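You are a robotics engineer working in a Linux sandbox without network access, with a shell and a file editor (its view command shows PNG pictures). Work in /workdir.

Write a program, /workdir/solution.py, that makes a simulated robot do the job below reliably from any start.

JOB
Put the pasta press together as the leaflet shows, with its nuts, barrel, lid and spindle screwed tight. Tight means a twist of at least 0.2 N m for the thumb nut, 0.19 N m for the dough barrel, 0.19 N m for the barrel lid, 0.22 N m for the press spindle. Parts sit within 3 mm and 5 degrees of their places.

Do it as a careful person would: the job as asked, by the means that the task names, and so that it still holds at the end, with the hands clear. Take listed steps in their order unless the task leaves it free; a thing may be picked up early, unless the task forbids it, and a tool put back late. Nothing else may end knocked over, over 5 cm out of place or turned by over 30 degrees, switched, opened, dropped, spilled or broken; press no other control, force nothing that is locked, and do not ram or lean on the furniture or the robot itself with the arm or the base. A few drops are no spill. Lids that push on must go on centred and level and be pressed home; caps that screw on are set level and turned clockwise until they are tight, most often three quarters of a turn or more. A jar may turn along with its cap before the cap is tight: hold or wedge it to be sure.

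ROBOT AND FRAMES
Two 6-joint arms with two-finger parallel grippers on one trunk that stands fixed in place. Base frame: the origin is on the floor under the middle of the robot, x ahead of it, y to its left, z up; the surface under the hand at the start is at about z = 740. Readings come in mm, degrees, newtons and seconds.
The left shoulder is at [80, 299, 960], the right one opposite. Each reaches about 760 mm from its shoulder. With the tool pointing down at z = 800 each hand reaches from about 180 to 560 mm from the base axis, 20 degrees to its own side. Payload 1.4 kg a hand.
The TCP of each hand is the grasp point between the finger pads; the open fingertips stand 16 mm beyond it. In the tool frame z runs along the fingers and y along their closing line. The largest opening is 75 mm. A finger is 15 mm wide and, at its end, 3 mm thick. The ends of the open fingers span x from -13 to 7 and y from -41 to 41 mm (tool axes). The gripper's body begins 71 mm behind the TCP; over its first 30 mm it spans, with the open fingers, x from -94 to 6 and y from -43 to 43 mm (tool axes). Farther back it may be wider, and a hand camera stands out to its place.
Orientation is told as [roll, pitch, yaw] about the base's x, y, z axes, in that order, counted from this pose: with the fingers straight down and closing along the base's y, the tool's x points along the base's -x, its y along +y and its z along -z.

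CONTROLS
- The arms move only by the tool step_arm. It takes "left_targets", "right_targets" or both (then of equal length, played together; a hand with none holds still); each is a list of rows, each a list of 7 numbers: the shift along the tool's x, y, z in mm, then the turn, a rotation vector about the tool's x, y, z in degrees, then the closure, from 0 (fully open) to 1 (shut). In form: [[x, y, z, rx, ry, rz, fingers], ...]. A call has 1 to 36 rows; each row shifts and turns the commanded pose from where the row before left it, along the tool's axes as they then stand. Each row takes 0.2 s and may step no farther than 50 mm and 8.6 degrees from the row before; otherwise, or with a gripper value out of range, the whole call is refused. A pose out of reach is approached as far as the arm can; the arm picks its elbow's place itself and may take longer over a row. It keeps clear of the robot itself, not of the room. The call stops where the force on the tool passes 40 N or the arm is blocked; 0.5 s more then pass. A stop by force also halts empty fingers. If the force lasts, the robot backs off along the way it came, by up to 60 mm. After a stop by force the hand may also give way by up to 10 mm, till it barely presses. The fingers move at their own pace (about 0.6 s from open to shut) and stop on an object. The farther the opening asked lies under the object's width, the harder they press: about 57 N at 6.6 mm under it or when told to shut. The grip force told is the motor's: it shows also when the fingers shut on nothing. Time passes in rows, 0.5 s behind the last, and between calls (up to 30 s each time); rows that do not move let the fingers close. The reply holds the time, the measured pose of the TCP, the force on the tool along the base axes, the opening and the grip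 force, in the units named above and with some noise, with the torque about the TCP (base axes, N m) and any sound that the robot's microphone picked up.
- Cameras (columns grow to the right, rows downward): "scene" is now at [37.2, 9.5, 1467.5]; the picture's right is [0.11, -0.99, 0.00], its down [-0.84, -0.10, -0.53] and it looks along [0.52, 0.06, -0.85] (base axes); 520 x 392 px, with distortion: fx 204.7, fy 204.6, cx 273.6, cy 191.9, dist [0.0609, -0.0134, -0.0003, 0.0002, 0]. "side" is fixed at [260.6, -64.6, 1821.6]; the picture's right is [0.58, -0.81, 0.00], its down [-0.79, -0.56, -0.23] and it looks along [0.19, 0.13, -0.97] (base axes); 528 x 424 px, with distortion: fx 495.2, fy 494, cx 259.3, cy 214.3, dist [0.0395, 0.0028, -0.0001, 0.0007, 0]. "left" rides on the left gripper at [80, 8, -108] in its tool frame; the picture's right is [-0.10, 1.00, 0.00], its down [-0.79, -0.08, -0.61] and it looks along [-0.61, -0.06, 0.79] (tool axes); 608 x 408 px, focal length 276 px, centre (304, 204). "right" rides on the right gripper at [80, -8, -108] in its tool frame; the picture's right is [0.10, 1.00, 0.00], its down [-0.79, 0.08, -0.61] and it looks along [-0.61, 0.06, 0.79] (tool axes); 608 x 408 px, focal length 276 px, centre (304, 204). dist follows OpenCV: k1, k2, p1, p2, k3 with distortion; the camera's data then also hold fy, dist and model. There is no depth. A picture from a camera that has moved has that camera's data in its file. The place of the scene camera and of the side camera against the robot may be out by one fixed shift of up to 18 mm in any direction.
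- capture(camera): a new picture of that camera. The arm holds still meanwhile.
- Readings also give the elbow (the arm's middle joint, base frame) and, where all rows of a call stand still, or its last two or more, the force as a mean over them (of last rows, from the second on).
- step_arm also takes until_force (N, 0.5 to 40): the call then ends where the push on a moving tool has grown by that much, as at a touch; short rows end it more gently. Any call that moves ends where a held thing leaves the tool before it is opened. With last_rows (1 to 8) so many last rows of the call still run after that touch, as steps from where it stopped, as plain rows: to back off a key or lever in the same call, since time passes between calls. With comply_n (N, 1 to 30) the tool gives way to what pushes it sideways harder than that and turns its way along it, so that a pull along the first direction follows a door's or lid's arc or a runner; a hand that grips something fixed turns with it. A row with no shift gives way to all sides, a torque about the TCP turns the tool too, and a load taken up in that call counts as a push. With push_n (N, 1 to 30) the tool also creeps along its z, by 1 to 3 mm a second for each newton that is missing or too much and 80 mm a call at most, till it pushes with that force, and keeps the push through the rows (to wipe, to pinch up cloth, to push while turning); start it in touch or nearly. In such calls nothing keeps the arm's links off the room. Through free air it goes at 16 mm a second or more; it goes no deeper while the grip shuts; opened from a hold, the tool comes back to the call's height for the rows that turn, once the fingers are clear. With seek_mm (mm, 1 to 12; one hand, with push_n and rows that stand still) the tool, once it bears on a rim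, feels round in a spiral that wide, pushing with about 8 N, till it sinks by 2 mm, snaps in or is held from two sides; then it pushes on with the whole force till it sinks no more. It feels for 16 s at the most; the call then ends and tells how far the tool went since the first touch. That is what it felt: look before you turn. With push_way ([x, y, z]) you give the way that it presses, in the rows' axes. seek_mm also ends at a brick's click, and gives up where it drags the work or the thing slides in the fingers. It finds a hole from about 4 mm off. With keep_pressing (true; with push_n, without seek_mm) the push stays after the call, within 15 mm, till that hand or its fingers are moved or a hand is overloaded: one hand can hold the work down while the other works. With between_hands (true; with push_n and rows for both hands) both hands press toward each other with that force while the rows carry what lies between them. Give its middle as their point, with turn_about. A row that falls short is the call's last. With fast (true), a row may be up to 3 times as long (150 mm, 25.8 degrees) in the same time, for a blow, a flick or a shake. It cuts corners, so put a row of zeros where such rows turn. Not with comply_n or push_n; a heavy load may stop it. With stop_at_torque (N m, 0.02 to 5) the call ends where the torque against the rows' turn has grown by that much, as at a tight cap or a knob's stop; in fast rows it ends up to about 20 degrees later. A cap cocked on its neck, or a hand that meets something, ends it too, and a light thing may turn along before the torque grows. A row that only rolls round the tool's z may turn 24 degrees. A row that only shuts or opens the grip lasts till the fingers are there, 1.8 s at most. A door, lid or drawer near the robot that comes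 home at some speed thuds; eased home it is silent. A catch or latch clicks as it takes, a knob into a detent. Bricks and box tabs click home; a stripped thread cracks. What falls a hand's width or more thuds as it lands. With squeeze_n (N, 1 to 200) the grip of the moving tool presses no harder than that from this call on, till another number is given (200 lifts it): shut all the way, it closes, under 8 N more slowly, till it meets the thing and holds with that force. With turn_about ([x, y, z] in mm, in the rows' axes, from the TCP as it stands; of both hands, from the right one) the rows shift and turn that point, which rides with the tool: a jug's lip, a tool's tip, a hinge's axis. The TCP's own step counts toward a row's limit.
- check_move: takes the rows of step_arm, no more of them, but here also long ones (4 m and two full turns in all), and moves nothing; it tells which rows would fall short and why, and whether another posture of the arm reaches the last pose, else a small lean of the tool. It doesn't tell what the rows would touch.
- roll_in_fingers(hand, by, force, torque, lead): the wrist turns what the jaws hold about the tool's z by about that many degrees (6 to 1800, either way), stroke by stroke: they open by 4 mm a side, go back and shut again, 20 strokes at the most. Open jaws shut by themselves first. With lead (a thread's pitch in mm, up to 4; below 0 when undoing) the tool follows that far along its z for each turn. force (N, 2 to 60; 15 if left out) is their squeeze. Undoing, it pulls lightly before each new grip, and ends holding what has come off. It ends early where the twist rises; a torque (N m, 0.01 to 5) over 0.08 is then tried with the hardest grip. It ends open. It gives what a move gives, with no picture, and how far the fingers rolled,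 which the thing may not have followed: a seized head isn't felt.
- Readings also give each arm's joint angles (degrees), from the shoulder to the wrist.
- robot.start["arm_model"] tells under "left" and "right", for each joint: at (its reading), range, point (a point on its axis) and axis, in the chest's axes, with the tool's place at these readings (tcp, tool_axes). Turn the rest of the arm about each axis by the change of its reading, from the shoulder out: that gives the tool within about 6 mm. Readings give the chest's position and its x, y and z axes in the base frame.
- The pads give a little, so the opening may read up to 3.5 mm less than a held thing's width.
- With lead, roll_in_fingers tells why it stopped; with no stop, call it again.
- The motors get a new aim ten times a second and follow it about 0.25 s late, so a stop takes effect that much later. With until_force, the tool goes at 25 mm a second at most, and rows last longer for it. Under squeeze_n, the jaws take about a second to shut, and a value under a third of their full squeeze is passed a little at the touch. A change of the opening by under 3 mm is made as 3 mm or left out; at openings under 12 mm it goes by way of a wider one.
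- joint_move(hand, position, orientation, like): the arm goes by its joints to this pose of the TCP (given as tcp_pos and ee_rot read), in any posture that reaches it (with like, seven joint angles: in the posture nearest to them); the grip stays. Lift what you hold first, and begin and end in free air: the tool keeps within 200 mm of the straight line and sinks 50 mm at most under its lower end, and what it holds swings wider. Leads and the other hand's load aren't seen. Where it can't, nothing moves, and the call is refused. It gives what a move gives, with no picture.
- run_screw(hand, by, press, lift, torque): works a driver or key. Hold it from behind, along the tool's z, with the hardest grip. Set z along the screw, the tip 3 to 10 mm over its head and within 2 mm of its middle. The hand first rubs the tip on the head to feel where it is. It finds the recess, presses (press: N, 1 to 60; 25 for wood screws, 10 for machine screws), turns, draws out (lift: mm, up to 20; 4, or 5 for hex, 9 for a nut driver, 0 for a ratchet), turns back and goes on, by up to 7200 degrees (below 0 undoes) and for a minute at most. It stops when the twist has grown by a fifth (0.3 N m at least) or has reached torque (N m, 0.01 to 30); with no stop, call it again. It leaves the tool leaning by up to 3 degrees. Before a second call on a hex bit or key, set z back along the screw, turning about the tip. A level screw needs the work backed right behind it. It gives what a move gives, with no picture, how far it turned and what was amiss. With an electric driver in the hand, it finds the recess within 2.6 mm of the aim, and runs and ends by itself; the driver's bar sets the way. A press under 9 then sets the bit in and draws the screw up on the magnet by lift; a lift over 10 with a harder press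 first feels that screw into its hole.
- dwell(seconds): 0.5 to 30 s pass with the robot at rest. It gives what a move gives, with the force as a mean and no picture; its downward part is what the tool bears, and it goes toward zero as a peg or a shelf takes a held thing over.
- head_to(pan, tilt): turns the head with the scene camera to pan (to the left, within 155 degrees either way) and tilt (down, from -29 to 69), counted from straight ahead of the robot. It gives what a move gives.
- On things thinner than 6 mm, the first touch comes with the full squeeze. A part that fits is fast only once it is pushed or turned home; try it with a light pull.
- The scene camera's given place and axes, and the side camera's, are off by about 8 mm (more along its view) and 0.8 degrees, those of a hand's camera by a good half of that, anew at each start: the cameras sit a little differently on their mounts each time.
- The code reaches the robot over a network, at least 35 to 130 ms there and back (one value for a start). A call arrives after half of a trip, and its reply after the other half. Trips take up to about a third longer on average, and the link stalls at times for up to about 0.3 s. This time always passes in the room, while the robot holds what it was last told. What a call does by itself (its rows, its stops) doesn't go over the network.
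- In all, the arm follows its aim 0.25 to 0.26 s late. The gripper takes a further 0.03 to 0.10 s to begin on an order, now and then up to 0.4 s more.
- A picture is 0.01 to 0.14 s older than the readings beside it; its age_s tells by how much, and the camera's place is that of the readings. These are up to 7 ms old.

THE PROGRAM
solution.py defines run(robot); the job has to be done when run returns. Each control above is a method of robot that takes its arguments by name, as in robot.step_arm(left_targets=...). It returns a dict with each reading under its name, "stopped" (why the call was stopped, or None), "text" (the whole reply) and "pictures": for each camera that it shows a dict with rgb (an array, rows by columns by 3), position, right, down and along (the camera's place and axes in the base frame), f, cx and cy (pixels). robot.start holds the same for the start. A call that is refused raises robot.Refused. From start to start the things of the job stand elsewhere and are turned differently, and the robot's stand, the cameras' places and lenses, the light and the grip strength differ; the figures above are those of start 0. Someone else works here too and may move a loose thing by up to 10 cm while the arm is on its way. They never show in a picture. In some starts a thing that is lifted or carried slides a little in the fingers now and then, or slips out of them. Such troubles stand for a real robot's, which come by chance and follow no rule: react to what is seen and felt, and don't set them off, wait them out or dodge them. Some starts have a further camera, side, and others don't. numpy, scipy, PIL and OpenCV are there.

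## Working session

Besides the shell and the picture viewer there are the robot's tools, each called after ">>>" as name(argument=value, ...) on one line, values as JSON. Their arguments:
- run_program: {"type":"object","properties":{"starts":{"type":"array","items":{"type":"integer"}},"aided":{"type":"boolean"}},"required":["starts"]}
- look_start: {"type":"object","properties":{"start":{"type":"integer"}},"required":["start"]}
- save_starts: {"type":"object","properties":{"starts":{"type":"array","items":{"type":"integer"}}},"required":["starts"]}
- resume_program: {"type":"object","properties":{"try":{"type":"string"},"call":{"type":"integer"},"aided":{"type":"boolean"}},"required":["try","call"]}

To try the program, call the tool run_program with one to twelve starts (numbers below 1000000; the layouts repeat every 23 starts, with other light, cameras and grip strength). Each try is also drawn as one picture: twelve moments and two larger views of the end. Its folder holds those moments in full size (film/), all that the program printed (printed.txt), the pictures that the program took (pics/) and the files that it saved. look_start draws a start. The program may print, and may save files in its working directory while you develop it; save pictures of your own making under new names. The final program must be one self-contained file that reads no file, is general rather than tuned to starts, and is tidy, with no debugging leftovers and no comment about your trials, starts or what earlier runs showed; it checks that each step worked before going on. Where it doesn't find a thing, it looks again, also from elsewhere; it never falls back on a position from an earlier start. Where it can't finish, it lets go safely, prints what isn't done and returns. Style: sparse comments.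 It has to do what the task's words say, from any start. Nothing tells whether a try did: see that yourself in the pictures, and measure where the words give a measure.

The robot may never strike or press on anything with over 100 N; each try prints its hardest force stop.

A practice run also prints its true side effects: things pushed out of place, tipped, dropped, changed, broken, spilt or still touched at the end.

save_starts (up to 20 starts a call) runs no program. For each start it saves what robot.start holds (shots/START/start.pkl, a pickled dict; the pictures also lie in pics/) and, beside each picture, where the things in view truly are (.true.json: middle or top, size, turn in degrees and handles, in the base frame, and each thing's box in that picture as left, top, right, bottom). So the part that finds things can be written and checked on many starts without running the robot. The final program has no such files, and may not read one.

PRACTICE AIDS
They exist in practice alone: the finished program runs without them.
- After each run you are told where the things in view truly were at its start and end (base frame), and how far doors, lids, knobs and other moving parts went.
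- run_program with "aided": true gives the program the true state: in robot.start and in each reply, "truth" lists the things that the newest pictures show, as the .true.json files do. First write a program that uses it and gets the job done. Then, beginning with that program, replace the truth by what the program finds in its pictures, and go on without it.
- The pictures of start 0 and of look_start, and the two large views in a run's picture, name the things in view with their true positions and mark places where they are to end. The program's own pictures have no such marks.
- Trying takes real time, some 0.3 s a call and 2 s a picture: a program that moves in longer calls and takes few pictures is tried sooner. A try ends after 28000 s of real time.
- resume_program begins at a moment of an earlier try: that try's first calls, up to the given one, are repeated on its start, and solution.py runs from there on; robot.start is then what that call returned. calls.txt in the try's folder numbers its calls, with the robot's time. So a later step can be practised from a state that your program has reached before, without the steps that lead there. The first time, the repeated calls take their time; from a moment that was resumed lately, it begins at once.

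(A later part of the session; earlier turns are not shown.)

```bash
cd /workdir/dev; cat src/e_arm.py
```

```text
# ---------------------------------------------------------------- clearance

@cache
def gripper_balls(gap):
    """Balls (x, y, z, radius) in the tool frame that fill the fingers, the gripper's body and the camera."""
    balls = []
    for z in (14.5, 9, 3, -4, -12, -21, -31, -42, -54):
        radius = np.interp(-z, [-15, 16, 53], [1.5, 3.2, 11.5])
        far = np.interp(-z, [-16.5, 2, 48, 64], [-3, -18, -48, -58])
        count = int((8 - far) / max(1.6 * radius, 6)) + 2
        balls += [(x, s * (gap / 2 + radius), z, radius)
                  for x in np.linspace(far + radius, 8 - radius, count) for s in (1, -1)]
    wide = max(gap / 2 + 24, 45) - 16
    balls += [(x, y, z, 17) for x in (-8, -32, -56, -79) for y in np.linspace(-wide, wide, 5) for z in (-80, -98)]
    balls += [(-44, 0, z, 42) for z in (-125, -160)] + [(20, 0, -115, 18), (48, 0, -120, 22), (86, 0, -116, 36)]
    return np.array(balls)


def part_balls(shape, T):
    rims = [np.c_[circle(outer, int(np.clip(outer / 1.5, 6, 24))) + [x, y], np.zeros(int(np.clip(outer / 1.5, 6, 24)))]
            + [0, 0, z] for x, y, _, outer, foot, top in shape.tubes for z in (foot, top)]
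    points = apply(T, np.vstack(rims))
    return np.c_[points, np.zeros(len(points))]


BODY = (-9840, 0, 0, 10000, 0, 861)  # the robot's own stand, as one wide tube


def obstacles(world, but=()):
    """The things that are not held, as upright tubes in the base frame."""
    tubes = [BODY] + world.strangers
    for thing in world.things:
        if thing.known and thing not in but and thing.parent not in (1, -1):
            T = world.pose(thing)
            tubes += [(*apply(T, [x, y, 0])[:2], inner, outer, T[2, 3] + foot, T[2, 3] + top)
                      for x, y, inner, outer, foot, top in thing.shape.tubes]
    return np.array(tubes).reshape(-1, 6)


def clearance(balls, tubes):
    low, high = balls[:, :3].min(0) - 50, balls[:, :3].max(0) + 50
    tubes = tubes[(tubes[:, :2] + tubes[:, 3:4] > low[:2]).all(1) & (tubes[:, :2] - tubes[:, 3:4] < high[:2]).all(1)]
    balls = balls[balls[:, 2] - balls[:, 3] < tubes[:, 5].max(initial=0) + 30]
    if not len(balls):
        return 999.0
    r = norm(balls[:, None, :2] - tubes[:, :2], axis=2)
    across = np.maximum(r - tubes[:, 3], np.where(tubes[:, 2] > 0, tubes[:, 2] - r, -999))
    along = np.maximum(tubes[:, 4] - balls[:, 2:3], balls[:, 2:3] - tubes[:, 5])
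    apart = np.hypot(np.maximum(across, 0), np.maximum(along, 0)) + np.minimum(np.maximum(across, along), 0)
    return (apart - balls[:, 3:]).min()


def between(A, B, share):
    return frame(turn(share * turn_of(B[:3, :3] @ A[:3, :3].T)) @ A[:3, :3], (1 - share) * A[:3, 3] + share * B[:3, 3])


def raised(T, by):
    return shift(0, 0, by) @ T


# ---------------------------------------------------------------- moving an arm

class Arm:
    """Moves one arm in true coordinates and works against its joints' friction."""
    PULSE_GAIN = np.array([.6, .75, .6, .55, .45, .5])
    TRAIL = np.array([.3, 1.3, 1.05, 1.4, 1.05, .95])  # how far a moving joint trails its command
    GIVE = np.array([0, .025, .07, .31, .31, .31])  # degrees for each N mm of load per degree
    WEIGHTS = dict(plate=3.5, nut=.5, die=1.5, barrel=2.5, lid=.8, spindle=1.5, dish=.5, piston=.4, leg=.1)

    def __init__(self, rig, name):
        self.rig, self.world, self.name, self.side = rig, rig.world, name, SIDES[name]
        self.breakaway = np.array([1.05, 2.3, 1.7, 1.8, 1.55, 1.4])  # the pulse that just moves a resting joint
        self.opening, self.held, self.synced = 75.0, None, False
        self.q = self.aim = self.gap = self.force = self.moment = self.squeeze = None

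    def read(self, reply):
        R = Rotation.from_euler("xyz", reply[self.name + "_ee_rot"], degrees=True).as_matrix() @ DOWN
        q = inverse(self.side, frame(R, reply[self.name + "_tcp_pos"]))
        if q is None or q[2] < BEND + 8:
            j = reply[self.name + "_joint angles"]
            q = np.array([-self.side * j[0], j[1], j[3], j[4], self.side * (90 - j[5]), -self.side * j[6]])
        self.q, self.gap, self.squeeze = q, reply[self.name + "_finger_gap"], reply[self.name + "_gripper_force"]
        self.force, self.moment = np.array(reply[self.name + "_force"]), np.array(reply[self.name + "_moment"])
        if self.aim is None:
            self.aim = q

    def tool(self):
        return self.world.tool(self.side, self.q, self.q - self.aim)

    def joints(self, T, lag=np.zeros(6), rounds=3):
        """The readings at which the tool truly is at T; None out of reach."""
        near = T @ inv(self.tool()) @ forward(self.side, self.q)
        for _ in range(rounds):
            q = inverse(self.side, near)
            if q is None:
                return None
            near = near @ inv(self.world.tool(self.side, q, lag)) @ T
        return inverse(self.side, near)

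    def holding(self, q):
        """The command at which the joints rest at q."""
        if self.held:
            middle = apply(self.world.local(self.held), UP * self.held.shape.height / 2)
            q = q + self.GIVE * self.WEIGHTS[self.held.kind] * self.rates(middle, q)[2]
        return q - [0, .3, .15, 0, 0, 0]

    @staticmethod
    def drag(q):
        """The shoulder's friction grows as the arm stretches out."""
        return np.eye(6)[1] * 1.1 * (levers(q)[0] - .7)

    def balls(self, q, T, gap, load=None):
        elbow, first, second, nominal = links(self.side, q)
        own = gripper_balls(round(gap))
        limb = [first + k * (elbow - first) for k in (0, .2, .4, .7)] + [second]
        balls = [np.c_[apply(T, own[:, :3]), own[:, 3]], np.c_[apply(T @ inv(nominal), limb), np.full(5, 48)]]
        if load:
            balls.append(part_balls(load.shape, T @ self.world.local(load)))
        return np.vstack(balls)

    def send(self, aims, **options):
        """Plays joint aims, one row each unless they lie too far apart. Returns why it stopped, if it did."""
        rows, at, T = [], self.aim, forward(self.side, self.aim)
        most = 20 if options.get("fast") else 7.8
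        for aim in aims:
            D = inv(T) @ forward(self.side, aim)
            count = int(max(norm(D[:3, 3]) / 44, norm(turn_of(D[:3, :3])) / most, abs(aim - at).max() / most)) + 1
            for q in np.linspace(at, aim, count + 1)[1:]:
                D, T = inv(T) @ forward(self.side, q), forward(self.side, q)
                rows.append([*map(float, D[:3, 3]), *map(float, turn_of(D[:3, :3])), 1 - self.opening / 75])
            at = aim
        self.aim = at
        for i in range(0, len(rows), 36):
            reply = self.rig.call("step_arm", **{self.name + "_targets": rows[i:i + 36]}, **options)
            stopped = reply["stopped"] or ("out of reach" in reply["text"] and "out of reach")
            if stopped:
                TRACE("send stopped", stopped, [line for line in reply["text"].splitlines() if "reach" in line])
                self.aim, self.synced = self.holding(self.q), False
                return stopped
        return None

    def sync(self):
        """Makes the commanded pose known again."""
        T = forward(self.side, np.clip(self.q, LOWEST, HIGHEST))
        angles = Rotation.from_matrix(T[:3, :3] @ DOWN).as_euler("xyz", degrees=True)
        self.rig.call("joint_move", hand=self.name, position=T[:3, 3].tolist(), orientation=angles.tolist())
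        self.aim, self.synced = inverse(self.side, T), True

    def follow(self, path, opening=None, **options):
        """Goes through joint readings, each joint led by as much as it trails; first sets the opening, if given."""
        aims, at, ways = [], self.q, np.zeros(6)
        if opening is not None:
            self.opening, aims = opening, [self.aim]
        for q in path:
            ways = np.where(abs(q - at) > .04, np.sign(q - at), ways)
            aim = self.holding(q) + ways * (self.TRAIL + self.drag(q))
            aims.append(np.clip(aim, LOWEST - [2, 2, 5, 2, 2, 2], HIGHEST + 2))
            at = q
        return self.send(aims + aims[-1:], **options)

    def line(self, start, goal, step):
        D = inv(start) @ goal
        count = int(max(norm(D[:3, 3]) / step, norm(turn_of(D[:3, :3])) / 7)) + 1
        path = [self.joints(between(start, goal, k / count), rounds=2) for k in range(1, count + 1)]
        if min(map(spare, path)) < -2:
            raise Setback("the way is out of reach")
        return path

    def glide(self, goal, step=15, **options):
        stopped = self.follow(self.line(self.tool(), goal, step), **options)
        if stopped and not options:
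            raise Setback(f"the {self.name} arm was stopped: {stopped}")
        return stopped

    def near(self, T):
        """Joint readings for T or, out of reach, for a pose drawn in and leaning forward."""
        out = rz(heading(T[:3, 3] - shoulder(self.side)))
        for k in range(25):
            q = self.joints(frame(out @ ry(-2 * k) @ out.T @ T[:3, :3], T[:3, 3] - 4 * k * out[:, 0]), rounds=2)
            if spare(q) > 0:
                return q
        raise Setback("no posture comes near the goal")

    def travel(self, goal):
        """Goes up, across and down to the goal, clear of all that is known."""
        def column(T, top):
            count = int(np.ceil((top - T[2, 3]) / 30))
            return [self.near(raised(T, by)) for by in np.linspace(0, top - T[2, 3], count + 1)]

        start, tubes, best = self.tool(), obstacles(self.world), None
        for rise in (0, 25, 50, 80, 110, 145, 180, 220):
            top = min(max(start[2, 3], goal[2, 3]) + rise, 1060)
            up, down = column(start, max(top, start[2, 3])), column(goal, max(top, goal[2, 3]))[::-1]
            way = norm(forward(self.side, up[-1])[:3, 3] - forward(self.side, down[0])[:3, 3])
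            count = int(max(way / 14, abs(up[-1] - down[0]).max() / 4)) + 1
            room = min(clearance(self.balls(q, self.world.tool(self.side, q, np.zeros(6)),
                                            max(self.gap, self.opening), self.held), tubes)
                       for q in np.linspace(up[-1], down[0], count + 1))
            if best is None or room > best[0]:
                best = room, up[1:] + list(np.linspace(up[-1], down[0], count // 3 + 2)[1:]) + down[1:]
            if room > 20 or (room > 3 and way < 15 and count < 3):
                break
        stopped = self.follow(best[1])
        if stopped:
            raise Setback(f"the {self.name} arm was stopped: {stopped}")
        if not self.synced:
            self.sync()

    def rates(self, point, q):
        """How a point on the tool and the tool's axes move with each joint."""
        T = forward(self.side, q)
        moved = [forward(self.side, q + .1 * unit) for unit in np.eye(6)]
        return np.array([np.r_[apply(M, point) - apply(T, point), turn_of(M[:3, :3] @ T[:3, :3].T)] for M in moved]).T * 10

    def pulse(self, change):
        """Moves joints by a fraction of a degree with a one-row pulse, and leaves them at rest."""
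        before, wanted = self.q, abs(change) > .05
        size = np.sign(change) * wanted * (self.breakaway + self.drag(before) + np.minimum(abs(change) / self.PULSE_GAIN, 3))
        if self.send([self.holding(before) + size, self.holding(before) + change * wanted]):
            raise Setback(f"the {self.name} arm was stopped")
        excess = ((self.q - before) * np.sign(change) - abs(change)) / (abs(change) + .25)
        self.breakaway = np.clip(self.breakaway - .3 * wanted * np.clip(excess, -1, 1), .8, 3)

    def settle(self, goal, point=(0, 0, 0), across=1.0, along=1.5, twist=3.0, tries=7, dip=0):
        """Brings a point on the tool to where it is with the tool at goal, or so that a dip will."""
        limits = np.array([across, across, along, 1.2, 1.2, twist])
        for _ in range(tries):
            T, J = self.tool(), self.rates(point, self.q)
            error = np.r_[apply(goal, point) - apply(T, point), turn_of(goal[:3, :3] @ T[:3, :3].T)]
            if dip:
                error[:2] -= J[:2, 1] * error[2] / J[2, 1]
                error[2:] -= J[2:, 1] * -dip / J[2, 1]
            TRACE("settle", error)
            if max(norm(error[:2]) / across, *(abs(error[2:]) / limits[2:])) < 1:
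                return True
            weighted, effort = J / limits[:, None], np.diag([3, 1.5, 1.8, .8, .5, .5]) ** 2
            change = np.linalg.solve(weighted.T @ weighted + effort / max(1, norm(error / limits) / 3) ** 2,
                                     weighted.T @ (error / limits))
            if abs(change).max() > 1.5:
                self.follow([self.q + change])
            else:
                self.pulse(change)
        return False

    def dip(self, depth):
        """Lowers the tool by the shoulder joint alone; the other joints rest in their friction."""
        change = np.eye(6)[1] * -depth / self.rates((0, 0, 0), self.q)[2, 1]
        return self.follow(np.linspace(self.q, self.q + change, int(abs(depth) / 3) + 2)[1:])

    def relax(self):
        """Takes the command back to where the arm stands."""
        if self.synced:
            self.send([self.holding(self.q)] * 2)
        else:
            self.sync()

    def grip(self, opening, **options):
        self.opening = opening
        self.send([self.aim], **options)

    def look(self):
        shot = self.rig.call("capture", camera=self.name)["pictures"][self.name]
        return Picture(shot, self.side, self.q, self.q - self.aim, self.gap)


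class Rig:
    def __init__(self, robot):
        self.robot, self.world = robot, World()
        self.arms = [Arm(self, name) for name in SIDES]
        for arm in self.arms:
            arm.read(robot.start)

    def call(self, control, **arguments):
        reply = getattr(self.robot, control)(**arguments)
        if "left_tcp_pos" in reply:
            for arm in self.arms:
                arm.read(reply)
        return reply
```

```bash
cd /workdir/dev; cat src/f_plans.py
```

```text
# ---------------------------------------------------------------- planning

PINCH = np.array([-1.0, 0, 7])  # the middle of the pads' ends, in the tool frame

# For each part: the height at which it is pinched, its width there, the opening to come with, and the heights
# of its foot over the table where it meets its place and where it sits.
Part = namedtuple("Part", "pinch width opening mouth seat entry guided")
PARTS = dict(base=Part(48, 8, 34, 0, 0, 0, 0), dish=Part(20, 3.6, 22, 17, 14, 1, 3), leg=Part(48, 21.8, 44, 95, 14, 3.5, 81),
             plate=Part(19, 51, 72, 95, 74, 3.5, 21), nut=Part(13.5, 26.6, 48, 95, 82, 4, 0),
             die=Part(19.5, 43, 64, 92, 82, 3.5, 8), barrel=Part(58, 57.6, 75, 92, 82, 1.5, 0),
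             piston=Part(37, 14, 36, 159, 100, 3.5, 38), lid=Part(13, 58, 75, 159, 150, 1.5, 0),
             spindle=Part(46, 24, 46, 171, 142, 1.5, 0))
PITCHES = dict(nut=1.25, barrel=2, lid=2, spindle=2)
SWEEP = 104  # how far the hand turns to either side in a stroke

# wall tells on which side of the fingers the middle of the dish lies.
Grip = namedtuple("Grip", "yaw tilt wall")
Move = namedtuple("Move", "cost arm take put target")


def grip_frame(kind, foot, grip):
    """The tool's frame when it pinches an upright part."""
    R, point = pointing(grip.yaw, grip.tilt), foot + PARTS[kind].pinch * UP
    if grip.wall:
        R, point = R @ rx(-11 * grip.wall), point - 46.9 * grip.wall * R[:, 1]
    return frame(R, point - R @ PINCH)


def backed(T, by):
    return T @ shift(0, 0, -by)


def spun(T, axis, angle):
    """The frame T turned clockwise about an upright axis."""
    return shift(*axis, 0) @ frame(rz(-angle)) @ shift(*-axis, 0) @ T


def ease(arm, frames, gap, tubes):
    """The cost of standing at these tool frames, from the posture and the room left; inf if it cannot be."""
    cost, room = 0, 99
    for T in frames:
        q = arm.joints(T, rounds=1)
        if spare(q) < 1:
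            return np.inf
        balls = arm.balls(q, T, gap)
        room = min(room, clearance(balls, tubes), 3 * (balls[:, 2] - balls[:, 3] - TABLE).min() + 5)
        cost = max(cost, 1 - ramp(spare(q), 0, 14) + (q[5] / 150) ** 2 + (q[4] / 50) ** 2)
    return cost + 4 * (1 - ramp(room, 0, 14)) ** 2 if room > 1 else np.inf


def yaws_at(arm, point):
    return heading(point - shoulder(arm.side)) + np.arange(-96, 97, 12)


def plan_move(arm, thing, targets, tilts):
    """The best way for an arm to take a thing and to set it at one of the target frames."""
    world, kind, part = arm.world, thing.kind, PARTS[thing.kind]
    T, tubes, best = world.pose(thing), obstacles(world, [thing]), Move(np.inf, arm, None, None, None)
    handle = obstacles(world, [t for t in world.things if t is not thing])[-4:] if kind == "spindle" else tubes[:0]

    def take_cost(grip):
        G = grip_frame(kind, T[:3, 3], grip)
        askew = abs(wrap(grip.yaw - heading(T[:, 0]), 180)) / 25 if len(handle) else 0
        return askew ** 2 + ease(arm, [G, backed(G, 25), backed(G, 55)], part.opening, np.vstack([tubes, handle]))

    def put_cost(grip, target):
        fitted = target[2, 3] > TABLE + 1
        top = part.mouth - part.seat if fitted else 0
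        G = grip_frame(kind, target[:3, 3] + UP * (top - min(top, 9)), grip)
        return ease(arm, [G, raised(G, 20), backed(G, 35)], part.width + 10, tubes)

    for tilt, wall in ((t, w) for t in tilts for w in ((1, -1) if kind == "dish" else (0,))):
        takes = [(take_cost(g), g) for g in (Grip(yaw, tilt, wall) for yaw in yaws_at(arm, T[:3, 3]))]
        takes = sorted((cost + (abs(tilt - 10) / 28) ** 2, g) for cost, g in takes if cost < best.cost)
        for target in targets if takes else ():
            if kind == "plate":
                turned = heading(target[:, 0]) - heading(T[:, 0])
                pairs = [(cost, g, g._replace(yaw=g.yaw + turned + k)) for cost, g in takes for k in (0, 120, 240)]
            else:
                yaws = yaws_at(arm, target[:3, 3])[-3 if kind in PITCHES and target[2, 3] > TABLE + 1 else 0:]
                pairs = [(*takes[0], Grip(yaw, tilt, wall)) for yaw in yaws]
            for cost, take, put in pairs:
                if cost < best.cost and (cost := cost + put_cost(put, target)) < best.cost:
                    best = Move(cost, arm, take, put, target)
    return best


def trail(middle, rod, goal):
    """The ways of a rod and of the base's middle when that rod is pulled straight till the middle is at goal."""
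    end = rod + goal - middle
    for _ in range(4):
        rods, tail, middles = np.linspace(rod, end, 13), rod + (middle - rod) * 1.9, []
        for p in rods:
            tail = p + (tail - p) * norm(middle - rod) * 1.9 / norm(tail - p)
            middles.append(p + (tail - p) / 1.9)
        end = end + goal - middles[-1]
    return rods, np.array(middles)


def map_cells():
    return MAP_CORNER + CELL * np.dstack(np.mgrid[:MAP_SIZE[0], :MAP_SIZE[1]])


def cell_of(xy):
    return tuple(np.clip(np.round((xy - MAP_CORNER) / CELL).astype(int), 0, np.subtract(MAP_SIZE, 1)).T)


def free_table(world, pics):
    """For each cell of the map, how far the table round it bears nothing but known things."""
    wood = sum(pic.from_above(np.uint8(pic.colour("wood") > 128) * pic.clear, TABLE) for pic in pics)
    seen = sum(pic.from_above(pic.clear, TABLE) for pic in pics)
    free, cells = wood > np.maximum(.25 * seen, .5), map_cells()
    for thing in world.things:
        if thing.known:
            free |= norm(cells - world.pose(thing)[:2, 3], axis=2) < thing.shape.radius + 10 + .4 * thing.shape.height
    free = cv2.morphologyEx(np.uint8(free), cv2.MORPH_CLOSE, np.ones((5, 5)))
    taken = (free == 0) & (seen > .5) & (cells[..., 0] > 260)
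    world.strangers = [(*xy, 0, 8, TABLE, TABLE + 50) for xy in cells[::6, ::6][
        (taken & (cv2.dilate(free, np.ones((13, 13))) > 0))[::6, ::6]]]
    return CELL * cv2.distanceTransform(np.pad(free, 1), cv2.DIST_L2, 5)[1:-1, 1:-1]


def reach(side, xy):
    return norm(xy - shoulder(side)[:2], axis=-1)


def loose_things(world):
    return [t for t in world.things if t.known and t.parent is None and t.kind != "base"]


def gaps_to(world, thing, points):
    """How far each point of the table lies from a thing's outline."""
    T = world.pose(thing)
    return np.min([norm(points - apply(T, [x, y, 0])[:2], axis=-1) - r for x, y, _, r, _, _ in thing.shape.tubes], 0)


def corridor(world, site):
    """Where the base's middle may pass on its way to the site."""
    B = world.pose(world.one("base"))
    rod = max(apply(B, np.c_[RODS, np.zeros(3)])[:, :2], key=lambda p: (p - B[:2, 3]) @ (site - B[:2, 3]))
    return np.vstack([np.linspace(B[:2, 3], site, 13), trail(B[:2, 3], rod, site)[1]])


def in_the_way(world, way, margin=14, margin_at_end=24):
    def blocks(gaps):
        return gaps.min() < min(DISC.radius + margin, gaps[0] - 2) or gaps[-1] < DISC.radius + margin_at_end
    return [t for t in loose_things(world) if blocks(gaps_to(world, t, way))]


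def plan_site(world, free):
    """Where to bring the base so that both arms can work over it with the fingers straight down."""
    middle, spindle = (world.pose(world.one(kind))[:2, 3] for kind in ("base", "spindle"))

    def cost(site):
        way, far = corridor(world, site), [reach(side, site) for side in (1, -1)]
        if free[cell_of(way)].min() < min(DISC.radius + 10, free[cell_of(middle)] - 3):
            return np.inf
        last = min(max(reach(side, site) - 368, 0) / 5 + max(reach(side, spindle) - 620, 0) / 20
                   + ramp(reach(side, spindle), 465, 480) for side in (1, -1))
        return (sum(dict(holder=50, spindle=6).get(t.kind, 1) for t in in_the_way(world, way)) + last
                + min(max(max(far) - 405, 0) / 12, 8) + norm(site - middle) / 150)

    sites = np.mgrid[290:440:10, -300:301:10].reshape(2, -1).T.astype(float)
    return min((site for site in sites if 320 < min(reach(1, site), reach(-1, site)) < 380), key=cost)


def spare_spots(world, free, thing, sides, way=None):
    """Bare spots on the table for a thing, the best first; the arms on these sides are to reach them."""
    spots = np.mgrid[200:620:15, -620:540:15].reshape(2, -1).T.astype(float)
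    room = np.min([free[cell_of(spots)] + 10] + [gaps_to(world, t, spots) for t in world.things
                                                 if t.known and t.parent is None and t is not thing], 0)
    press = world.pose(world.one("base"))[None, :2, 3] if way is None else way
    room = np.minimum(room, norm(spots[:, None] - press, axis=2).min(1) - DISC.radius - 25) - thing.shape.radius
    cost = 5 * (1 - ramp(room, 10, 65)) ** 2 + norm(spots - world.pose(thing)[:2, 3], axis=1) / 400
    cost += sum(np.maximum(abs(reach(side, spots) - 370) - 60, 0) / 35 for side in sides)
    return [spots[i] for i in np.argsort(cost) if room[i] > 20]


def plan_haul(arms, site):
    """The best next pull at one of the base's rods: (cost, arm, grip, the rod's way)."""
    world = arms[0].world
    base = world.one("base")
    B, tubes, best = world.pose(base), obstacles(world, [base]), (np.inf, None, None, None)
    middle, rods = B[:2, 3], apply(B, np.c_[RODS, np.zeros(3)])
    left = norm(site - middle)
    lead = np.r_[(site - middle) * 60 / left, 0]  # the soft arm is commanded this far ahead
    for short, (i, rod) in product([k for k in (0, 15, 30, 50, 80, 120, 170) if k < .7 * left], enumerate(rods)):
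        if (rod[:2] - middle) @ (site - middle) < 15 * left and left - short > 70:
            continue
        way, middles = trail(middle, rod[:2], site + (middle - site) * short / left)
        if in_the_way(world, middles, 6, 6) or abs(norm(middles[-1] - site) - short) > 5:
            continue
        way, swerve = np.c_[way, np.full(len(way), rod[2])], norm(middles - np.linspace(*middles[[0, -1]], 13), axis=1).max()
        others = np.vstack([tubes] + [[*p[:2], 0, 4, TABLE, TABLE + 95] for p in np.delete(rods, i, 0)])
        for arm, tilt, aside in product(arms, (5, 15, 25, 33, 40), range(-45, 46, 15)):
            grip = Grip(heading(way[6] - shoulder(arm.side)) + aside, tilt, 0)
            G, cost = grip_frame("base", rod, grip), (short > 0) + short / 80 + (tilt / 40) ** 2 + swerve / 20
            for frames, gap, near in (([G, backed(G, 30), backed(G, 60)], 34, others),
                                      ([grip_frame("base", p, grip) for p in way[3::3]], 30, tubes),
                                      ([grip_frame("base", way[-1] + lead, grip)], 8, np.array([BODY]))):
                cost += ease(arm, frames, gap, near) if cost < best[0] else 0
            best = min(best, (cost, arm, grip, way), key=lambda plan: plan[0])
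    return best
```

```bash
cd /workdir/dev; cat src/g_hands.py src/h_job.py
```

```text
# ---------------------------------------------------------------- taking and putting

# Poses from which the left hand looks over the table: x, y, z, yaw, tilt. The right hand mirrors them.
SURVEY = [(290, 380, 1000, 5, 0), (400, 400, 980, -70, 12), (440, 400, 990, 15, 12), (530, 280, 990, 0, 28),
          (470, 110, 990, -10, 24), (400, 120, 970, 45, 10), (270, 170, 1000, 10, 0), (330, 150, 1000, -35, 0),
          (280, 110, 990, -80, 0)]
PARK = (230, 500, 1000, 45, 0)


def station(side, x, y, z, yaw, tilt):
    return frame(pointing(side * yaw, tilt), [x, side * y, z])


def levelled(T):
    return frame(rz(heading(T[:, 0])), T[:3, 3])


class Hands(Rig):
    def __init__(self, robot):
        super().__init__(robot)
        self.free = self.active = None

    def look(self, arm):
        pic = arm.look()
        self.world.observe(pic)
        SHOW(self, pic)
        return pic

    def use(self, arm):
        if self.active not in (None, arm):
            self.active.travel(station(self.active.side, *PARK))
        self.active = arm

    def survey(self):
        pics = []
        for arm in self.arms:
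            arm.sync()
            arm.follow([inverse(arm.side, station(arm.side, *PARK))])
        for arm in self.arms:
            for pose in SURVEY + [PARK]:
                arm.follow([inverse(arm.side, station(arm.side, *pose))])
                pics.append(arm.look())
        calibrate(self.world, pics)
        self.free = free_table(self.world, pics)

    def sight(self, arm, thing, spread=0):
        """Looks at a thing from where the arm stands."""
        self.world.loosen(thing, [spread, spread, 0, 0, 0, spread * (thing.shape.period > 0)])
        self.look(arm)
        if (thing.match or 0) < .5:
            raise Setback(f"the {thing.kind} is not where it was")

    def come_to(self, arm, thing, grip, foot):
        """Brings the open fingers round a thing."""
        def goal():
            return grip_frame(thing.kind, apply(self.world.pose(thing), foot), grip)

        self.use(arm)
        arm.opening = PARTS[thing.kind].opening
        arm.travel(backed(goal(), 55))
        self.sight(arm, thing, 2)
        arm.glide(backed(goal(), 28))
        self.sight(arm, thing)
        arm.settle(backed(goal(), 28), PINCH, across=2.5, along=4, twist=4)
        arm.glide(goal(), step=8)
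        arm.settle(goal(), PINCH, across=1.5, along=2, twist=4)
        self.sight(arm, thing)
        arm.settle(goal(), PINCH, across=1.2, along=1.5, twist=4)

    def take(self, arm, thing, grip):
        world, part = self.world, PARTS[thing.kind]
        self.come_to(arm, thing, grip, (0, 0, 0))
        L = inv(arm.tool()) @ world.pose(thing)
        TRACE("take", thing.kind, "pinch at", apply(L, [0, 0, part.pinch]), "lean", turn_of(L[:3, :3] @ (inv(grip_frame(thing.kind, UP, grip)) @ levelled(world.pose(thing)))[:3, :3].T))
        arm.grip(0)
        TRACE("gap", arm.gap, arm.squeeze)
        if not part.width - 4.5 < arm.gap < part.width + 3 or arm.gap < 1:
            raise Setback(f"the {thing.kind} is not between the fingers")
        spot = part.pinch * UP - 46.9 * grip.wall * inv(L)[:3, 1] * [1, 1, 0]
        L = shift(0, -apply(L, spot)[1], 0) @ L
        world.place(thing, L, [2, 1, 1.5, 3, 2, 2] if grip.wall else [.7, .6, .5, 1.5, 1.2, 1.5], arm.side)
        arm.held = thing
        arm.follow([arm.near(raised(arm.tool(), by)) for by in (8, 20, 35)])
        self.check_hold(arm)

    def check_hold(self, arm):
        thing = arm.held
        if arm.gap < max(PARTS[thing.kind].width - 5, 1):
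            raise Setback(f"the {thing.kind} slipped out")
        self.world.loosen(thing, [.3, .1, .3, .3, .8, .3])
        self.look(arm)
        TRACE("held", thing.match, self.world.local(thing)[:3, 3], np.sqrt(self.world.P.diagonal()[thing.slot]))

    def carrying(self, arm, target, put):
        """The tool's frame that has the held thing upright at the target."""
        thing = arm.held
        L = self.world.local(thing)
        if thing.kind != "plate":
            target = frame(levelled(grip_frame(thing.kind, UP, put) @ L)[:3, :3], target[:3, 3])
        else:
            yaw = heading((grip_frame(thing.kind, UP, put) @ L)[:, 0])
            target = frame(rz(yaw + wrap(heading(target[:, 0]) - yaw, 120)), target[:3, 3])
        return target @ inv(L)

    def let_go(self, arm, extra=16):
        """Opens the fingers; returns the thing's last frame."""
        thing = arm.held
        T = arm.tool() @ self.world.local(thing)
        arm.held = None
        arm.relax()
        arm.grip(min(PARTS[thing.kind].width + extra, 75))
        self.world.stand(thing, T[:2, 3], heading(T[:, 0]), 1.5)
        return T

    def withdraw(self, arm, by=50):
        start = arm.tool()
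        arm.follow([arm.near(backed(raised(start, .3 * k), k)) for k in np.linspace(0, by, int(by / 12) + 1)[1:]])

    def set_down(self, move, thing):
        arm = move.arm
        arm.travel(raised(self.carrying(arm, move.target, move.put), 25))
        self.check_hold(arm)
        arm.glide(raised(self.carrying(arm, move.target, move.put), 5), step=8)
        arm.settle(raised(self.carrying(arm, move.target, move.put), 5), self.world.local(thing)[:3, 3], across=6, along=3, twist=15)
        arm.dip((arm.tool() @ self.world.local(thing))[2, 3] - TABLE + 2)
        TRACE("set down", (arm.tool() @ self.world.local(thing))[:3, 3], lean(arm.tool() @ self.world.local(thing)))
        self.let_go(arm)
        self.withdraw(arm)
        self.sight(arm, thing)

    def set_aside(self, thing, sides, way=None):
        """Moves a thing to a bare spot that the arms on these sides reach."""
        moves = []
        for arm in self.arms:
            if reach(arm.side, self.world.pose(thing)[:2, 3]) < 760:
                spots = spare_spots(self.world, self.free, thing, {arm.side, *sides}, way)
                for rank, spot in enumerate(spots[:12:4]):
                    move = plan_move(arm, thing, [standing(spot, heading(self.world.pose(thing)[:, 0]))], (0, 10, 20, 30, 40))
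                    far = sum(max(reach(side, spot) - 440, 0) / 30 for side in sides)
                    moves.append(move._replace(cost=move.cost + far + .2 * rank))
                    if move.cost < 2:
                        break
        move = min(moves, key=lambda m: m.cost)
        TRACE("aside", thing.kind, move.cost, move.arm.name, move.take, move.put, None if move.target is None else move.target[:2, 3])
        if move.cost == np.inf:
            raise Setback(f"there is no way to move the {thing.kind}")
        self.take(move.arm, thing, move.take)
        self.set_down(move, thing)

    def haul(self, site):
        """Pulls the base toward the site by one of its rods."""
        world, base = self.world, self.world.one("base")
        cost, arm, grip, way = plan_haul(self.arms, site)
        if cost == np.inf:
            raise Setback("no rod of the base can be reached")
        TRACE("haul", cost, arm.name, grip, way[0], way[-1])
        foot = apply(inv(world.pose(base)), way[0])
        self.come_to(arm, base, grip, foot)
        arm.grip(0)
        if not 3 < arm.gap < 10:
            raise Setback("the rod is not between the fingers")
        goal, start = grip_frame("base", way[-1], grip), arm.tool()
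        lag = np.zeros(6)
        for q in arm.line(start, goal, 18) + [arm.joints(goal)] * 4:
            if (goal - arm.tool())[:2, 3] @ (goal - start)[:2, 3] < 5 * norm((goal - start)[:2, 3]):
                break
            if arm.send(np.linspace(arm.aim, q + lag, 4)[1:]):
                break
            lag = np.clip(arm.aim - arm.q, -12, 12)
        TRACE("hauled", arm.tool()[:3, 3], goal[:3, 3], lag, arm.force)
        arm.relax()
        B, end = world.pose(base), apply(arm.tool(), PINCH)[:2]
        arm.grip(30)
        self.withdraw(arm, 65)
        pic = arm.look()
        pic.prepare(*world.cameras(pic, world.x))
        world.place(base, B, np.zeros(6))
        turns = [(verdict(world, [(pic, {})], base.shape, end - (rz(yaw) @ foot)[:2], yaw, 2))
                 for yaw in heading(B[:, 0]) + np.arange(-80, 81, 2)]
        score, xy, yaw = max(turns, key=lambda v: v[0])
        TRACE("base now", score, xy, yaw)
        world.stand(base, xy, yaw, 2, 2)
        world.observe(pic)
        self.sight(arm, base)

    def bring_base(self):
        world = self.world
        site = plan_site(world, self.free)
        TRACE("site", site, [t.kind for t in in_the_way(world, corridor(world, site))])
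        for _ in range(14):
            if norm(world.pose(world.one("base"))[:2, 3] - site) < 12:
                return
            way = corridor(world, site)
            blockers = in_the_way(world, way)
            if blockers:
                self.set_aside(min(blockers, key=lambda t: world.pose(t)[0, 3]), (), way)
            else:
                self.haul(site)
            CHECKPOINT(self, "bring_base")


# ---------------------------------------------------------------- the job

class Job(Hands):
    def seat(self, kind, rod):
        """The frame of a part that is in its place."""
        world = self.world
        T = world.pose(world.one("base")) @ shift(*(RODS[rod] if kind in ("leg", "nut") else (0, 0)), PARTS[kind].seat)
        under = dict(die="plate", barrel="plate", piston="barrel", lid="barrel", spindle="lid").get(kind)
        if under:
            T[:2, 3] = world.pose(world.one(under))[:2, 3]
        return T

    def plan(self, thing, rod, tilts):
        return min((plan_move(arm, thing, [self.seat(thing.kind, rod)], tilts) for arm in self.arms), key=lambda m: m.cost)

    def over(self, move, rod, height):
        """The tool's frame that has the held part's foot at a height over the mouth of its place."""
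        part = PARTS[move.arm.held.kind]
        return self.carrying(move.arm, raised(self.seat(move.arm.held.kind, rod), part.mouth - part.seat + height), move.put)

    def foot(self, arm, rod):
        """Where the held part's foot is, seen from the mouth of its place."""
        kind = arm.held.kind
        return (arm.tool() @ self.world.local(arm.held))[:3, 3] - self.seat(kind, rod)[:3, 3] - UP * (PARTS[kind].mouth - PARTS[kind].seat)

    def fix(self, thing, rod, yaw, height=0):
        base = self.world.one("base")
        T = inv(self.world.pose(base)) @ frame(rz(yaw), self.seat(thing.kind, rod)[:3, 3] + height * UP)
        self.world.place(thing, T, [.4, .4, .5, .2, .2, 3 * (thing.shape.period > 0)], base)

    def enter(self, move, rod):
        """Lowers the held part into the mouth of its place; if it lands on the rim, tries round about."""
        arm, thing = move.arm, move.arm.held
        part = PARTS[thing.kind]
        arm.travel(self.over(move, rod, 22))
        self.world.loosen(self.world.one("base"), [.5, .5, 0, 0, 0, .3])
        self.check_hold(arm)
        for offset in [(0, 0), (0, 0), *circle(2.5, 6)]:
            arm.glide(self.over(move, rod, 6), step=8)
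            for _ in range(2):
                self.check_hold(arm)
                arm.settle(shift(*offset, 0) @ self.over(move, rod, 0), self.world.local(thing)[:3, 3], across=.9,
                           along=2.5, twist=.7 if thing.kind == "plate" else 12, dip=5)
            before = self.foot(arm, rod)
            for depth in (before[2] + 8, 12):
                if depth == 12 and thing.kind in PITCHES:
                    self.stroke(arm, self.over(move, rod, self.foot(arm, rod)[2] - 8), rod, 60)
                else:
                    arm.dip(depth)
                TRACE("peck", thing.kind, before, self.foot(arm, rod), "lean", lean(arm.tool() @ self.world.local(thing)), arm.aim - arm.q)
                if self.foot(arm, rod)[2] < -part.entry:
                    return
        raise Setback(f"the {thing.kind} does not go in")

    def slide_home(self, move, rod):
        arm, thing = move.arm, move.arm.held
        part = PARTS[thing.kind]
        while (depth := -self.foot(arm, rod)[2]) < part.guided - 3:
            arm.glide(self.over(move, rod, -min(depth + 20, part.guided)), step=7)
            TRACE("slide", self.foot(arm, rod), arm.aim - arm.q)
            if -self.foot(arm, rod)[2] < depth + 2:
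                break
        if part.guided == part.mouth - part.seat:
            arm.dip(self.foot(arm, rod)[2] + part.guided + 3)
            TRACE("home", self.foot(arm, rod), arm.aim - arm.q)

    def stroke(self, arm, start, rod, angle, kind=None, **options):
        axis = self.seat(kind or arm.held.kind, rod)[:2, 3]
        angles = np.linspace(0, angle, int(abs(angle) / 16) + 2)[1:]
        return arm.follow([arm.joints(spun(start, axis, a), rounds=2) for a in angles], fast=True, **options)

    def tighten(self, arm, kind, rod):
        """Turns on in small steps; tells whether the twist rose well over what is asked."""
        arm.sync()
        start = arm.tool()
        for angle in np.arange(3, 30, 2):
            if arm.q[5] > HIGHEST[5] - 8:
                break
            arm.follow([arm.joints(spun(start, self.seat(kind, rod)[:2, 3], angle))])
            TRACE("tighten", angle, arm.aim - arm.q, arm.moment, arm.gap)
            if arm.moment[2] > .45:
                return True
        return False

    def screw(self, move, rod):
        arm, thing = move.arm, move.arm.held
        kind, part, seat = thing.kind, PARTS[thing.kind], self.seat(thing.kind, rod)[:3, 3]
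        out, bias = heading(seat - shoulder(arm.side)), np.zeros(3)
        start = self.over(move._replace(put=move.put._replace(yaw=heading(-arm.tool()[:, 0]))), rod, self.foot(arm, rod)[2] - 4)
        for count in range(30):
            stopped = self.stroke(arm, start, rod, wrap(heading(-start[:, 0]) - out) + SWEEP, kind, opening=0, stop_at_torque=.2)
            TRACE("stroke", count, apply(arm.tool(), PINCH) - seat, arm.q[5], arm.aim - arm.q, arm.moment, arm.gap)
            if arm.held:
                height = (arm.tool() @ self.world.local(thing))[2, 3] - seat[2]
                self.fix(thing, rod, 0, height)
                arm.held = None
            else:
                height = max(height - PITCHES[kind] * 2 * SWEEP / 360, 0)
            tight = stopped and self.tighten(arm, kind, rod)
            arm.relax() if stopped else None
            if tight:
                arm.grip(part.opening)
                return
            goal = grip_frame(kind, seat + height * UP, Grip(out + SWEEP, 0, 0))
            back = wrap(heading(-arm.tool()[:, 0]) - out) - SWEEP
            self.stroke(arm, spun(shift(*bias) @ goal, seat[:2], -back), rod, back, kind, opening=part.opening)
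            bias -= .6 * (arm.tool() - goal)[:3, 3]
            TRACE("back", height, (arm.tool() - goal)[:3, 3], arm.q[5])
            if count < 3:
                self.world.loosen(thing, [0, 0, 2, 0, 0, 0])
                self.look(arm)
                height = self.world.pose(thing)[2, 3] - seat[2]
                TRACE("   seen", self.world.local(thing)[:3, 3], "truth", TRUTH(kind))
            start = grip_frame(kind, seat + height * UP, Grip(out + SWEEP, 0, 0))
            arm.settle(start, PINCH, across=3.5, along=2.5, twist=8)
        raise Setback(f"the {kind} does not get tight")

    def put_in(self, thing, rod):
        tilts = (0,) if thing.kind in PITCHES else (0, 10, 20, 30, 40)
        move = self.plan(thing, rod, tilts)
        if move.cost > 4:
            self.set_aside(thing, [min((1, -1), key=lambda side: reach(side, self.seat(thing.kind, rod)[:2, 3]))])
            move = self.plan(thing, rod, tilts)
        TRACE("PUT IN", thing.kind, rod, move.cost, move.arm.name, move.take, move.put)
        if move.cost == np.inf:
            raise Setback(f"no way for the {thing.kind}")
        arm = move.arm
        self.take(arm, thing, move.take)
        self.enter(move, rod)
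        CHECKPOINT(self, "entered")
        if thing.kind in PITCHES:
            self.screw(move, rod)
            self.fix(thing, rod, 0)
        else:
            self.slide_home(move, rod)
            self.fix(thing, rod, heading(self.let_go(arm)[:, 0]))
        self.withdraw(arm)
        self.world.loosen(thing, [0, 0, 2, 0, 0, 0])
        self.look(arm)
        TRACE("FITTED", thing.kind, thing.match, self.world.local(thing)[:3, 3], lean(self.world.local(thing)))
        TRACE("   truth", TRUTH(thing.kind), TRUTH("base"))
        thing.fitted = True
```

```bash
cd /workdir/dev; cat harness.py lib.py build.py exp/x4.py sub.py; ls exp; ls /workdir; ls /workdir/runs | tail -40
```

```text
# ================================================================ development harness
import os, pickle, sys, time, traceback
cv2.setNumThreads(1)
np.set_printoptions(precision=2, suppress=True, linewidth=200, legacy="1.25")
_LOG = open("out.txt", "w", buffering=1)
os.makedirs("ov", exist_ok=True)
DEV = dict(n=0, t=0.0, truth=[], rig=None, robot=None)
NAME = {'pasta press base': 'base', 'pasta dish': 'dish', 'three-armed plate': 'plate', 'wooden leg': 'leg', 'pasta die': 'die',
        'dough piston': 'piston', 'dough barrel': 'barrel', 'barrel lid': 'lid', 'press spindle': 'spindle', 'thumb nut': 'nut',
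        'spindle holder': 'holder'}


def TRACE(*a):
    a = [round(float(v), 2) if isinstance(v, (float, np.floating)) else v for v in a]
    print(f"{DEV['t']:.0f}s #{DEV['n']}", *a, file=_LOG)


_call = Rig.call


def _traced_call(self, control, **k):
    DEV["rig"] = self
    try:
        r = _call(self, control, **k)
    except Exception as e:
        DEV["n"] += 1
        TRACE("REFUSED", control, e)
        raise
    DEV["n"] += 1
    DEV["t"] = r.get("time", DEV["t"])
    DEV["reply"] = r
    if r.get("truth"):
        DEV["truth"] = r["truth"]
    if r["stopped"]:
        TRACE("STOPPED", control, r["stopped"])
    for line in r["text"].splitlines():
        if "sound" in line or "microphone" in line or "hear" in line:
            TRACE("SOUND", line)
    if control not in ("step_arm", "capture", "joint_move", "dwell") or "seek_mm" in k:
        TRACE("TEXT", " | ".join(l for l in r["text"].splitlines() if not l.startswith(("left_", "right_", "chest", "head", "time")))[:500])
    return r


Rig.call = _traced_call
_send, SENDS = Arm.send, []


def _logged_send(self, aims, **options):
    before, aim = self.q, self.aim
    out = _send(self, aims, **options)
    SENDS.append((sys._getframe(1).f_code.co_name, self.side, DEV["n"], before, aim, np.array(aims), self.q, self.held and self.held.kind, self.force, self.moment))
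    return out


Arm.send = _logged_send
_look = Arm.look
os.makedirs("st", exist_ok=True)


def _saved_look(self):
    pic = _look(self)
    if self.world.one("base").known:
        d = _plain(self.rig, ("free",))
        d["world"]["P"] = np.float32(d["world"]["P"])
        pickle.dump(dict(d, pic=(pic.side, pic.q, pic.lag, pic.gap, pic.f), truth=DEV["truth"],
                         png=cv2.imencode(".png", DEV["reply"]["pictures"][self.name]["rgb"][:300])[1]), open(f"st/{DEV['n']:04d}.pkl", "wb"))
    return pic


Arm.look = _saved_look


def save_overlay(w, pic, name):
    im = cv2.resize(np.uint8(pic.image[:, :, ::-1]), None, fx=2, fy=2, interpolation=cv2.INTER_CUBIC)
    for t, X, u, n in w.outlines(pic, list(w.scene(pic)), w.x):
        for p in u:
            cv2.circle(im, tuple(int(v) for v in (p + .5) * 2), 1, (0, 255, 0) if (t.match or 0) >= .5 else (255, 0, 255), -1)
    cv2.putText(im, name, (5, 22), 0, .8, (0, 0, 255), 2)
    cv2.imwrite(f"ov/{name}.jpg", im)


def SHOW(job, pic):
    w = job.world
    save_overlay(w, pic, f"{DEV['n']:04d}")
    TRACE("look", " ".join(f"{t.kind}{'*' * (t.parent in (1, -1))}:{t.match:.2f}" for t in w.things if t.match is not None))


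def TRUTH(kind):
    return " ".join(f"({t['centre'][0]:.0f},{t['centre'][1]:.0f} z{t['foot_top_z'][0] - 740:.0f}-{t['foot_top_z'][1] - 740:.0f} yaw{t['yaw']:.0f} tilt{t['tilt']})"
                    for t in DEV["truth"] if NAME.get(t["name"]) == kind and (kind == "base" or t["foot_top_z"][0] > 741))


def _plain(job, skip=()):
    w = job.world
    index = {t: i for i, t in enumerate(w.things)}
    ref = lambda v: ("thing", index[v]) if isinstance(v, Thing) else ("arm", job.arms.index(v)) if isinstance(v, Arm) else v
    pack = lambda o, skip: {k: ref(v) for k, v in vars(o).items() if k not in skip}
    return dict(n=DEV["n"], t=DEV["t"], world=pack(w, ("things",)), things=[pack(t, ("shape",)) for t in w.things],
                arms=[pack(a, ("rig", "world")) for a in job.arms], job=pack(job, ("robot", "world", "arms", "pictures") + skip))


def CHECKPOINT(job, label):
    pickle.dump(_plain(job), open(f"ck_{DEV['n']:04d}.pkl", "wb"))
    TRACE("CHECKPOINT", label)


def RESTORE(job, path):
    d, w = pickle.load(open(path, "rb")), job.world
    un = lambda v: (w.things if v[0] == "thing" else job.arms)[v[1]] if isinstance(v, tuple) and len(v) == 2 and v[0] in ("thing", "arm") else v
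    for o, state in [(w, d["world"]), (job, d["job"]), *zip(w.things, d["things"]), *zip(job.arms, d["arms"])]:
        vars(o).update({k: un(v) for k, v in state.items()})
    DEV["n"], DEV["t"] = d["n"], d["t"]
    w.P = np.float64(w.P)


def guarded(body):
    def run(robot):
        DEV["robot"] = robot
        t0 = time.process_time()
        try:
            body(robot)
        except Exception:
            traceback.print_exc(file=_LOG)
            print("CRASH", traceback.format_exc()[-150:])
        pickle.dump(SENDS, open("sends.pkl", "wb"))
        TRACE("END cpu", round(time.process_time() - t0))
    return run
import glob,pickle,sys,time
_src=''.join(open(f).read() for f in sorted(glob.glob('/workdir/dev/src/[a-z]_*.py')))
open('/tmp/whole.py','w').write(_src)
exec(compile(_src,'/tmp/whole.py','exec'))
TR=[]
def TRACE(*a): TR.append(a)
np.set_printoptions(legacy="1.25")
np.set_printoptions(precision=2,suppress=True,linewidth=190)
NAME={'pasta press base':'base','pasta dish':'dish','three-armed plate':'plate','wooden leg':'leg','pasta die':'die','dough piston':'piston','dough barrel':'barrel','barrel lid':'lid','press spindle':'spindle','thumb nut':'nut','spindle holder':'holder'}
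def read_pose(r,h): return frame(Rotation.from_euler('xyz',r[h+'_ee_rot'],degrees=True).as_matrix()@DOWN,r[h+'_tcp_pos'])
def truth_of(t):
    xy=np.array(t['centre'][:2],float)
    if 'plate' in t['name']: xy+=(rz(t['yaw'])@[0,-17.5,0])[:2]
    return NAME.get(t['name']),xy,t['yaw']
def load_old(d):
    log=pickle.load(open(d+'/log.pkl','rb')); pics=[]; truth={}
    for n,k,r in log:
        if 'left_tcp_pos' in r: last=r
        for t in r.get('truth',[]): truth[t['name'],tuple(t['centre'][:2])]=t
        if n=='capture' and k['camera'] in SIDES:
            h=k['camera']; s=SIDES[h]; q=inverse(s,read_pose(last,h)); c=k['cmd'][h]
            pics.append(Picture(r['pictures'][h],s,q,q-inverse(s,frame(c[1],c[0])),last[h+'_finger_gap']))
    return pics,[truth_of(t) for t in truth.values() if t['name'] in NAME]
def overlay(w,pic,sc=2,fingers=True):
    im=cv2.resize(np.uint8(pic.image[:,:,::-1]),None,fx=sc,fy=sc,interpolation=cv2.INTER_CUBIC)
    for t,X,u,n in w.outlines(pic,[None]*fingers+list(w.scene(pic)),w.x):
        for p in u: cv2.circle(im,tuple(int(v) for v in (p+.5)*sc),1 if sc>1.4 else 0,(0,255,0) if t is None or (t.match or 0)>=.5 else (255,0,255),-1)
    return im
def grid(ims,cols,out='/tmp/a.png'):
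    ims=ims+[ims[0]*0]*(-len(ims)%cols); cv2.imwrite(out,np.vstack([np.hstack(ims[i:i+cols]) for i in range(0,len(ims),cols)]))
import json
def layout(s):
    T={}
    for f in glob.glob(f'/workdir/shots/{s}/pics/*.true.json'):
        d=json.load(open(f)); d=d if isinstance(d,list) else d.get('things',d)
        for t in d: T[t['name'],tuple(t['centre'][:2])]=t
    return list(T.values())
def world_of(s):
    w=World()
    for t in layout(s):
        if t['name'] in NAME:
            k,xy,yaw=truth_of(t); th=[u for u in w.all(k) if not u.known]
            if th: w.stand(th[0],xy,yaw,1)
    return w
class FakeRobot: pass
def restore(path):
    d=pickle.load(open(path,'rb')); job=Job.__new__(Job); job.world=w=World(); job.arms=[Arm(job,n) for n in SIDES]
    un=lambda v:(w.things if v[0]=="thing" else job.arms)[v[1]] if isinstance(v,tuple) and len(v)==2 and v[0] in("thing","arm") else v
    for o,state in [(w,d["world"]),(job,d["job"]),*zip(w.things,d["things"]),*zip(job.arms,d["arms"])]: vars(o).update({k:un(v) for k,v in state.items()})
    w.P=np.float64(w.P); return job,d
def replay(run,n):
    """the job as it stood before picture n was used, and that picture"""
    run=glob.glob(f'/workdir/runs/{run}*')[0]; job,d=restore(f'{run}/st/{n:04d}.pkl'); side,q,lag,gap,f=d['pic']
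    pic=Picture(dict(rgb=cv2.imdecode(d['png'],1),f=f,cx=304,cy=204),side,q,lag,gap); job.truth=d['truth']
    return job,pic
def SHOW(*a): pass
def CHECKPOINT(*a): pass
"""build.py final | dev [experiment.py] : writes /workdir/solution.py"""
import glob,sys,re
src=''.join(open(f).read() for f in sorted(glob.glob('/workdir/dev/src/[a-z]_*.py')))
if sys.argv[1]=='final':
    src=''.join(l for l in src.splitlines(True) if not re.match(r'\s*(TRACE|SHOW|CHECKPOINT)\(',l))
    assert not re.search('TRACE|SHOW|CHECKPOINT|TRUTH',src)
else:
    src+=open('/workdir/dev/harness.py').read()
    if len(sys.argv)>2: src+='\n\n'+open(sys.argv[2]).read()
    src+='\n\nrun = guarded(run)\n'
compile(src,'solution.py','exec')
open('/workdir/solution.py','w').write(src)
def run(robot):
    job = Job(robot)
    RESTORE(job, "/workdir/runs/027_start5/ck_0407.pkl")
    w = job.world
    job.free = pickle.load(open("/workdir/runs/014_start5/ck_0109.pkl", "rb"))["job"]["free"]
    for thing, rod in ((w.one("piston"), 0), (w.one("lid"), 0)):
        job.put_in(thing, rod)
        CHECKPOINT(job, thing.kind)
    thing = w.one("spindle")
    move = job.plan(thing, 0, (0,))
    TRACE(move.cost, move.arm.name, move.take, move.put)
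    job.take(move.arm, thing, move.take)
    CHECKPOINT(job, "held")
    job.enter(move, 0)
    job.look(move.arm)
    TRACE(TRUTH("spindle"), TRUTH("piston"))
    CHECKPOINT(job, "entered")
def sub(f,a,b):
    f=f if f.startswith('/') else '/workdir/dev/'+f
    s=open(f).read(); assert s.count(a)==1,(f,s.count(a),a); open(f,'w').write(s.replace(a,b))
e2.py
e3.py
e4.py
e5.py
e6.py
x1.py
x2.py
x3.py
x4.py
x5.py
x6.py
x7.py
dev
pics
runs
shots
solution.py
start0
007_start0
007_start5
008_start0
008_start1
008_start10
008_start11
008_start2
008_start3
008_start4
008_start5
008_start6
008_start7
008_start8
008_start9
009_start0
009_start4
010_start0
010_start21
010_start3
011_start0
011_start21
011_start3
012_start0
013_start5
014_start12
014_start5
015_start5
016_start5
017_start5
018_start5
019_start5
020_start5
021_start5
022_start5
023_start5
024_start5
025_start5
026_start5
027_start5
028_start5
```

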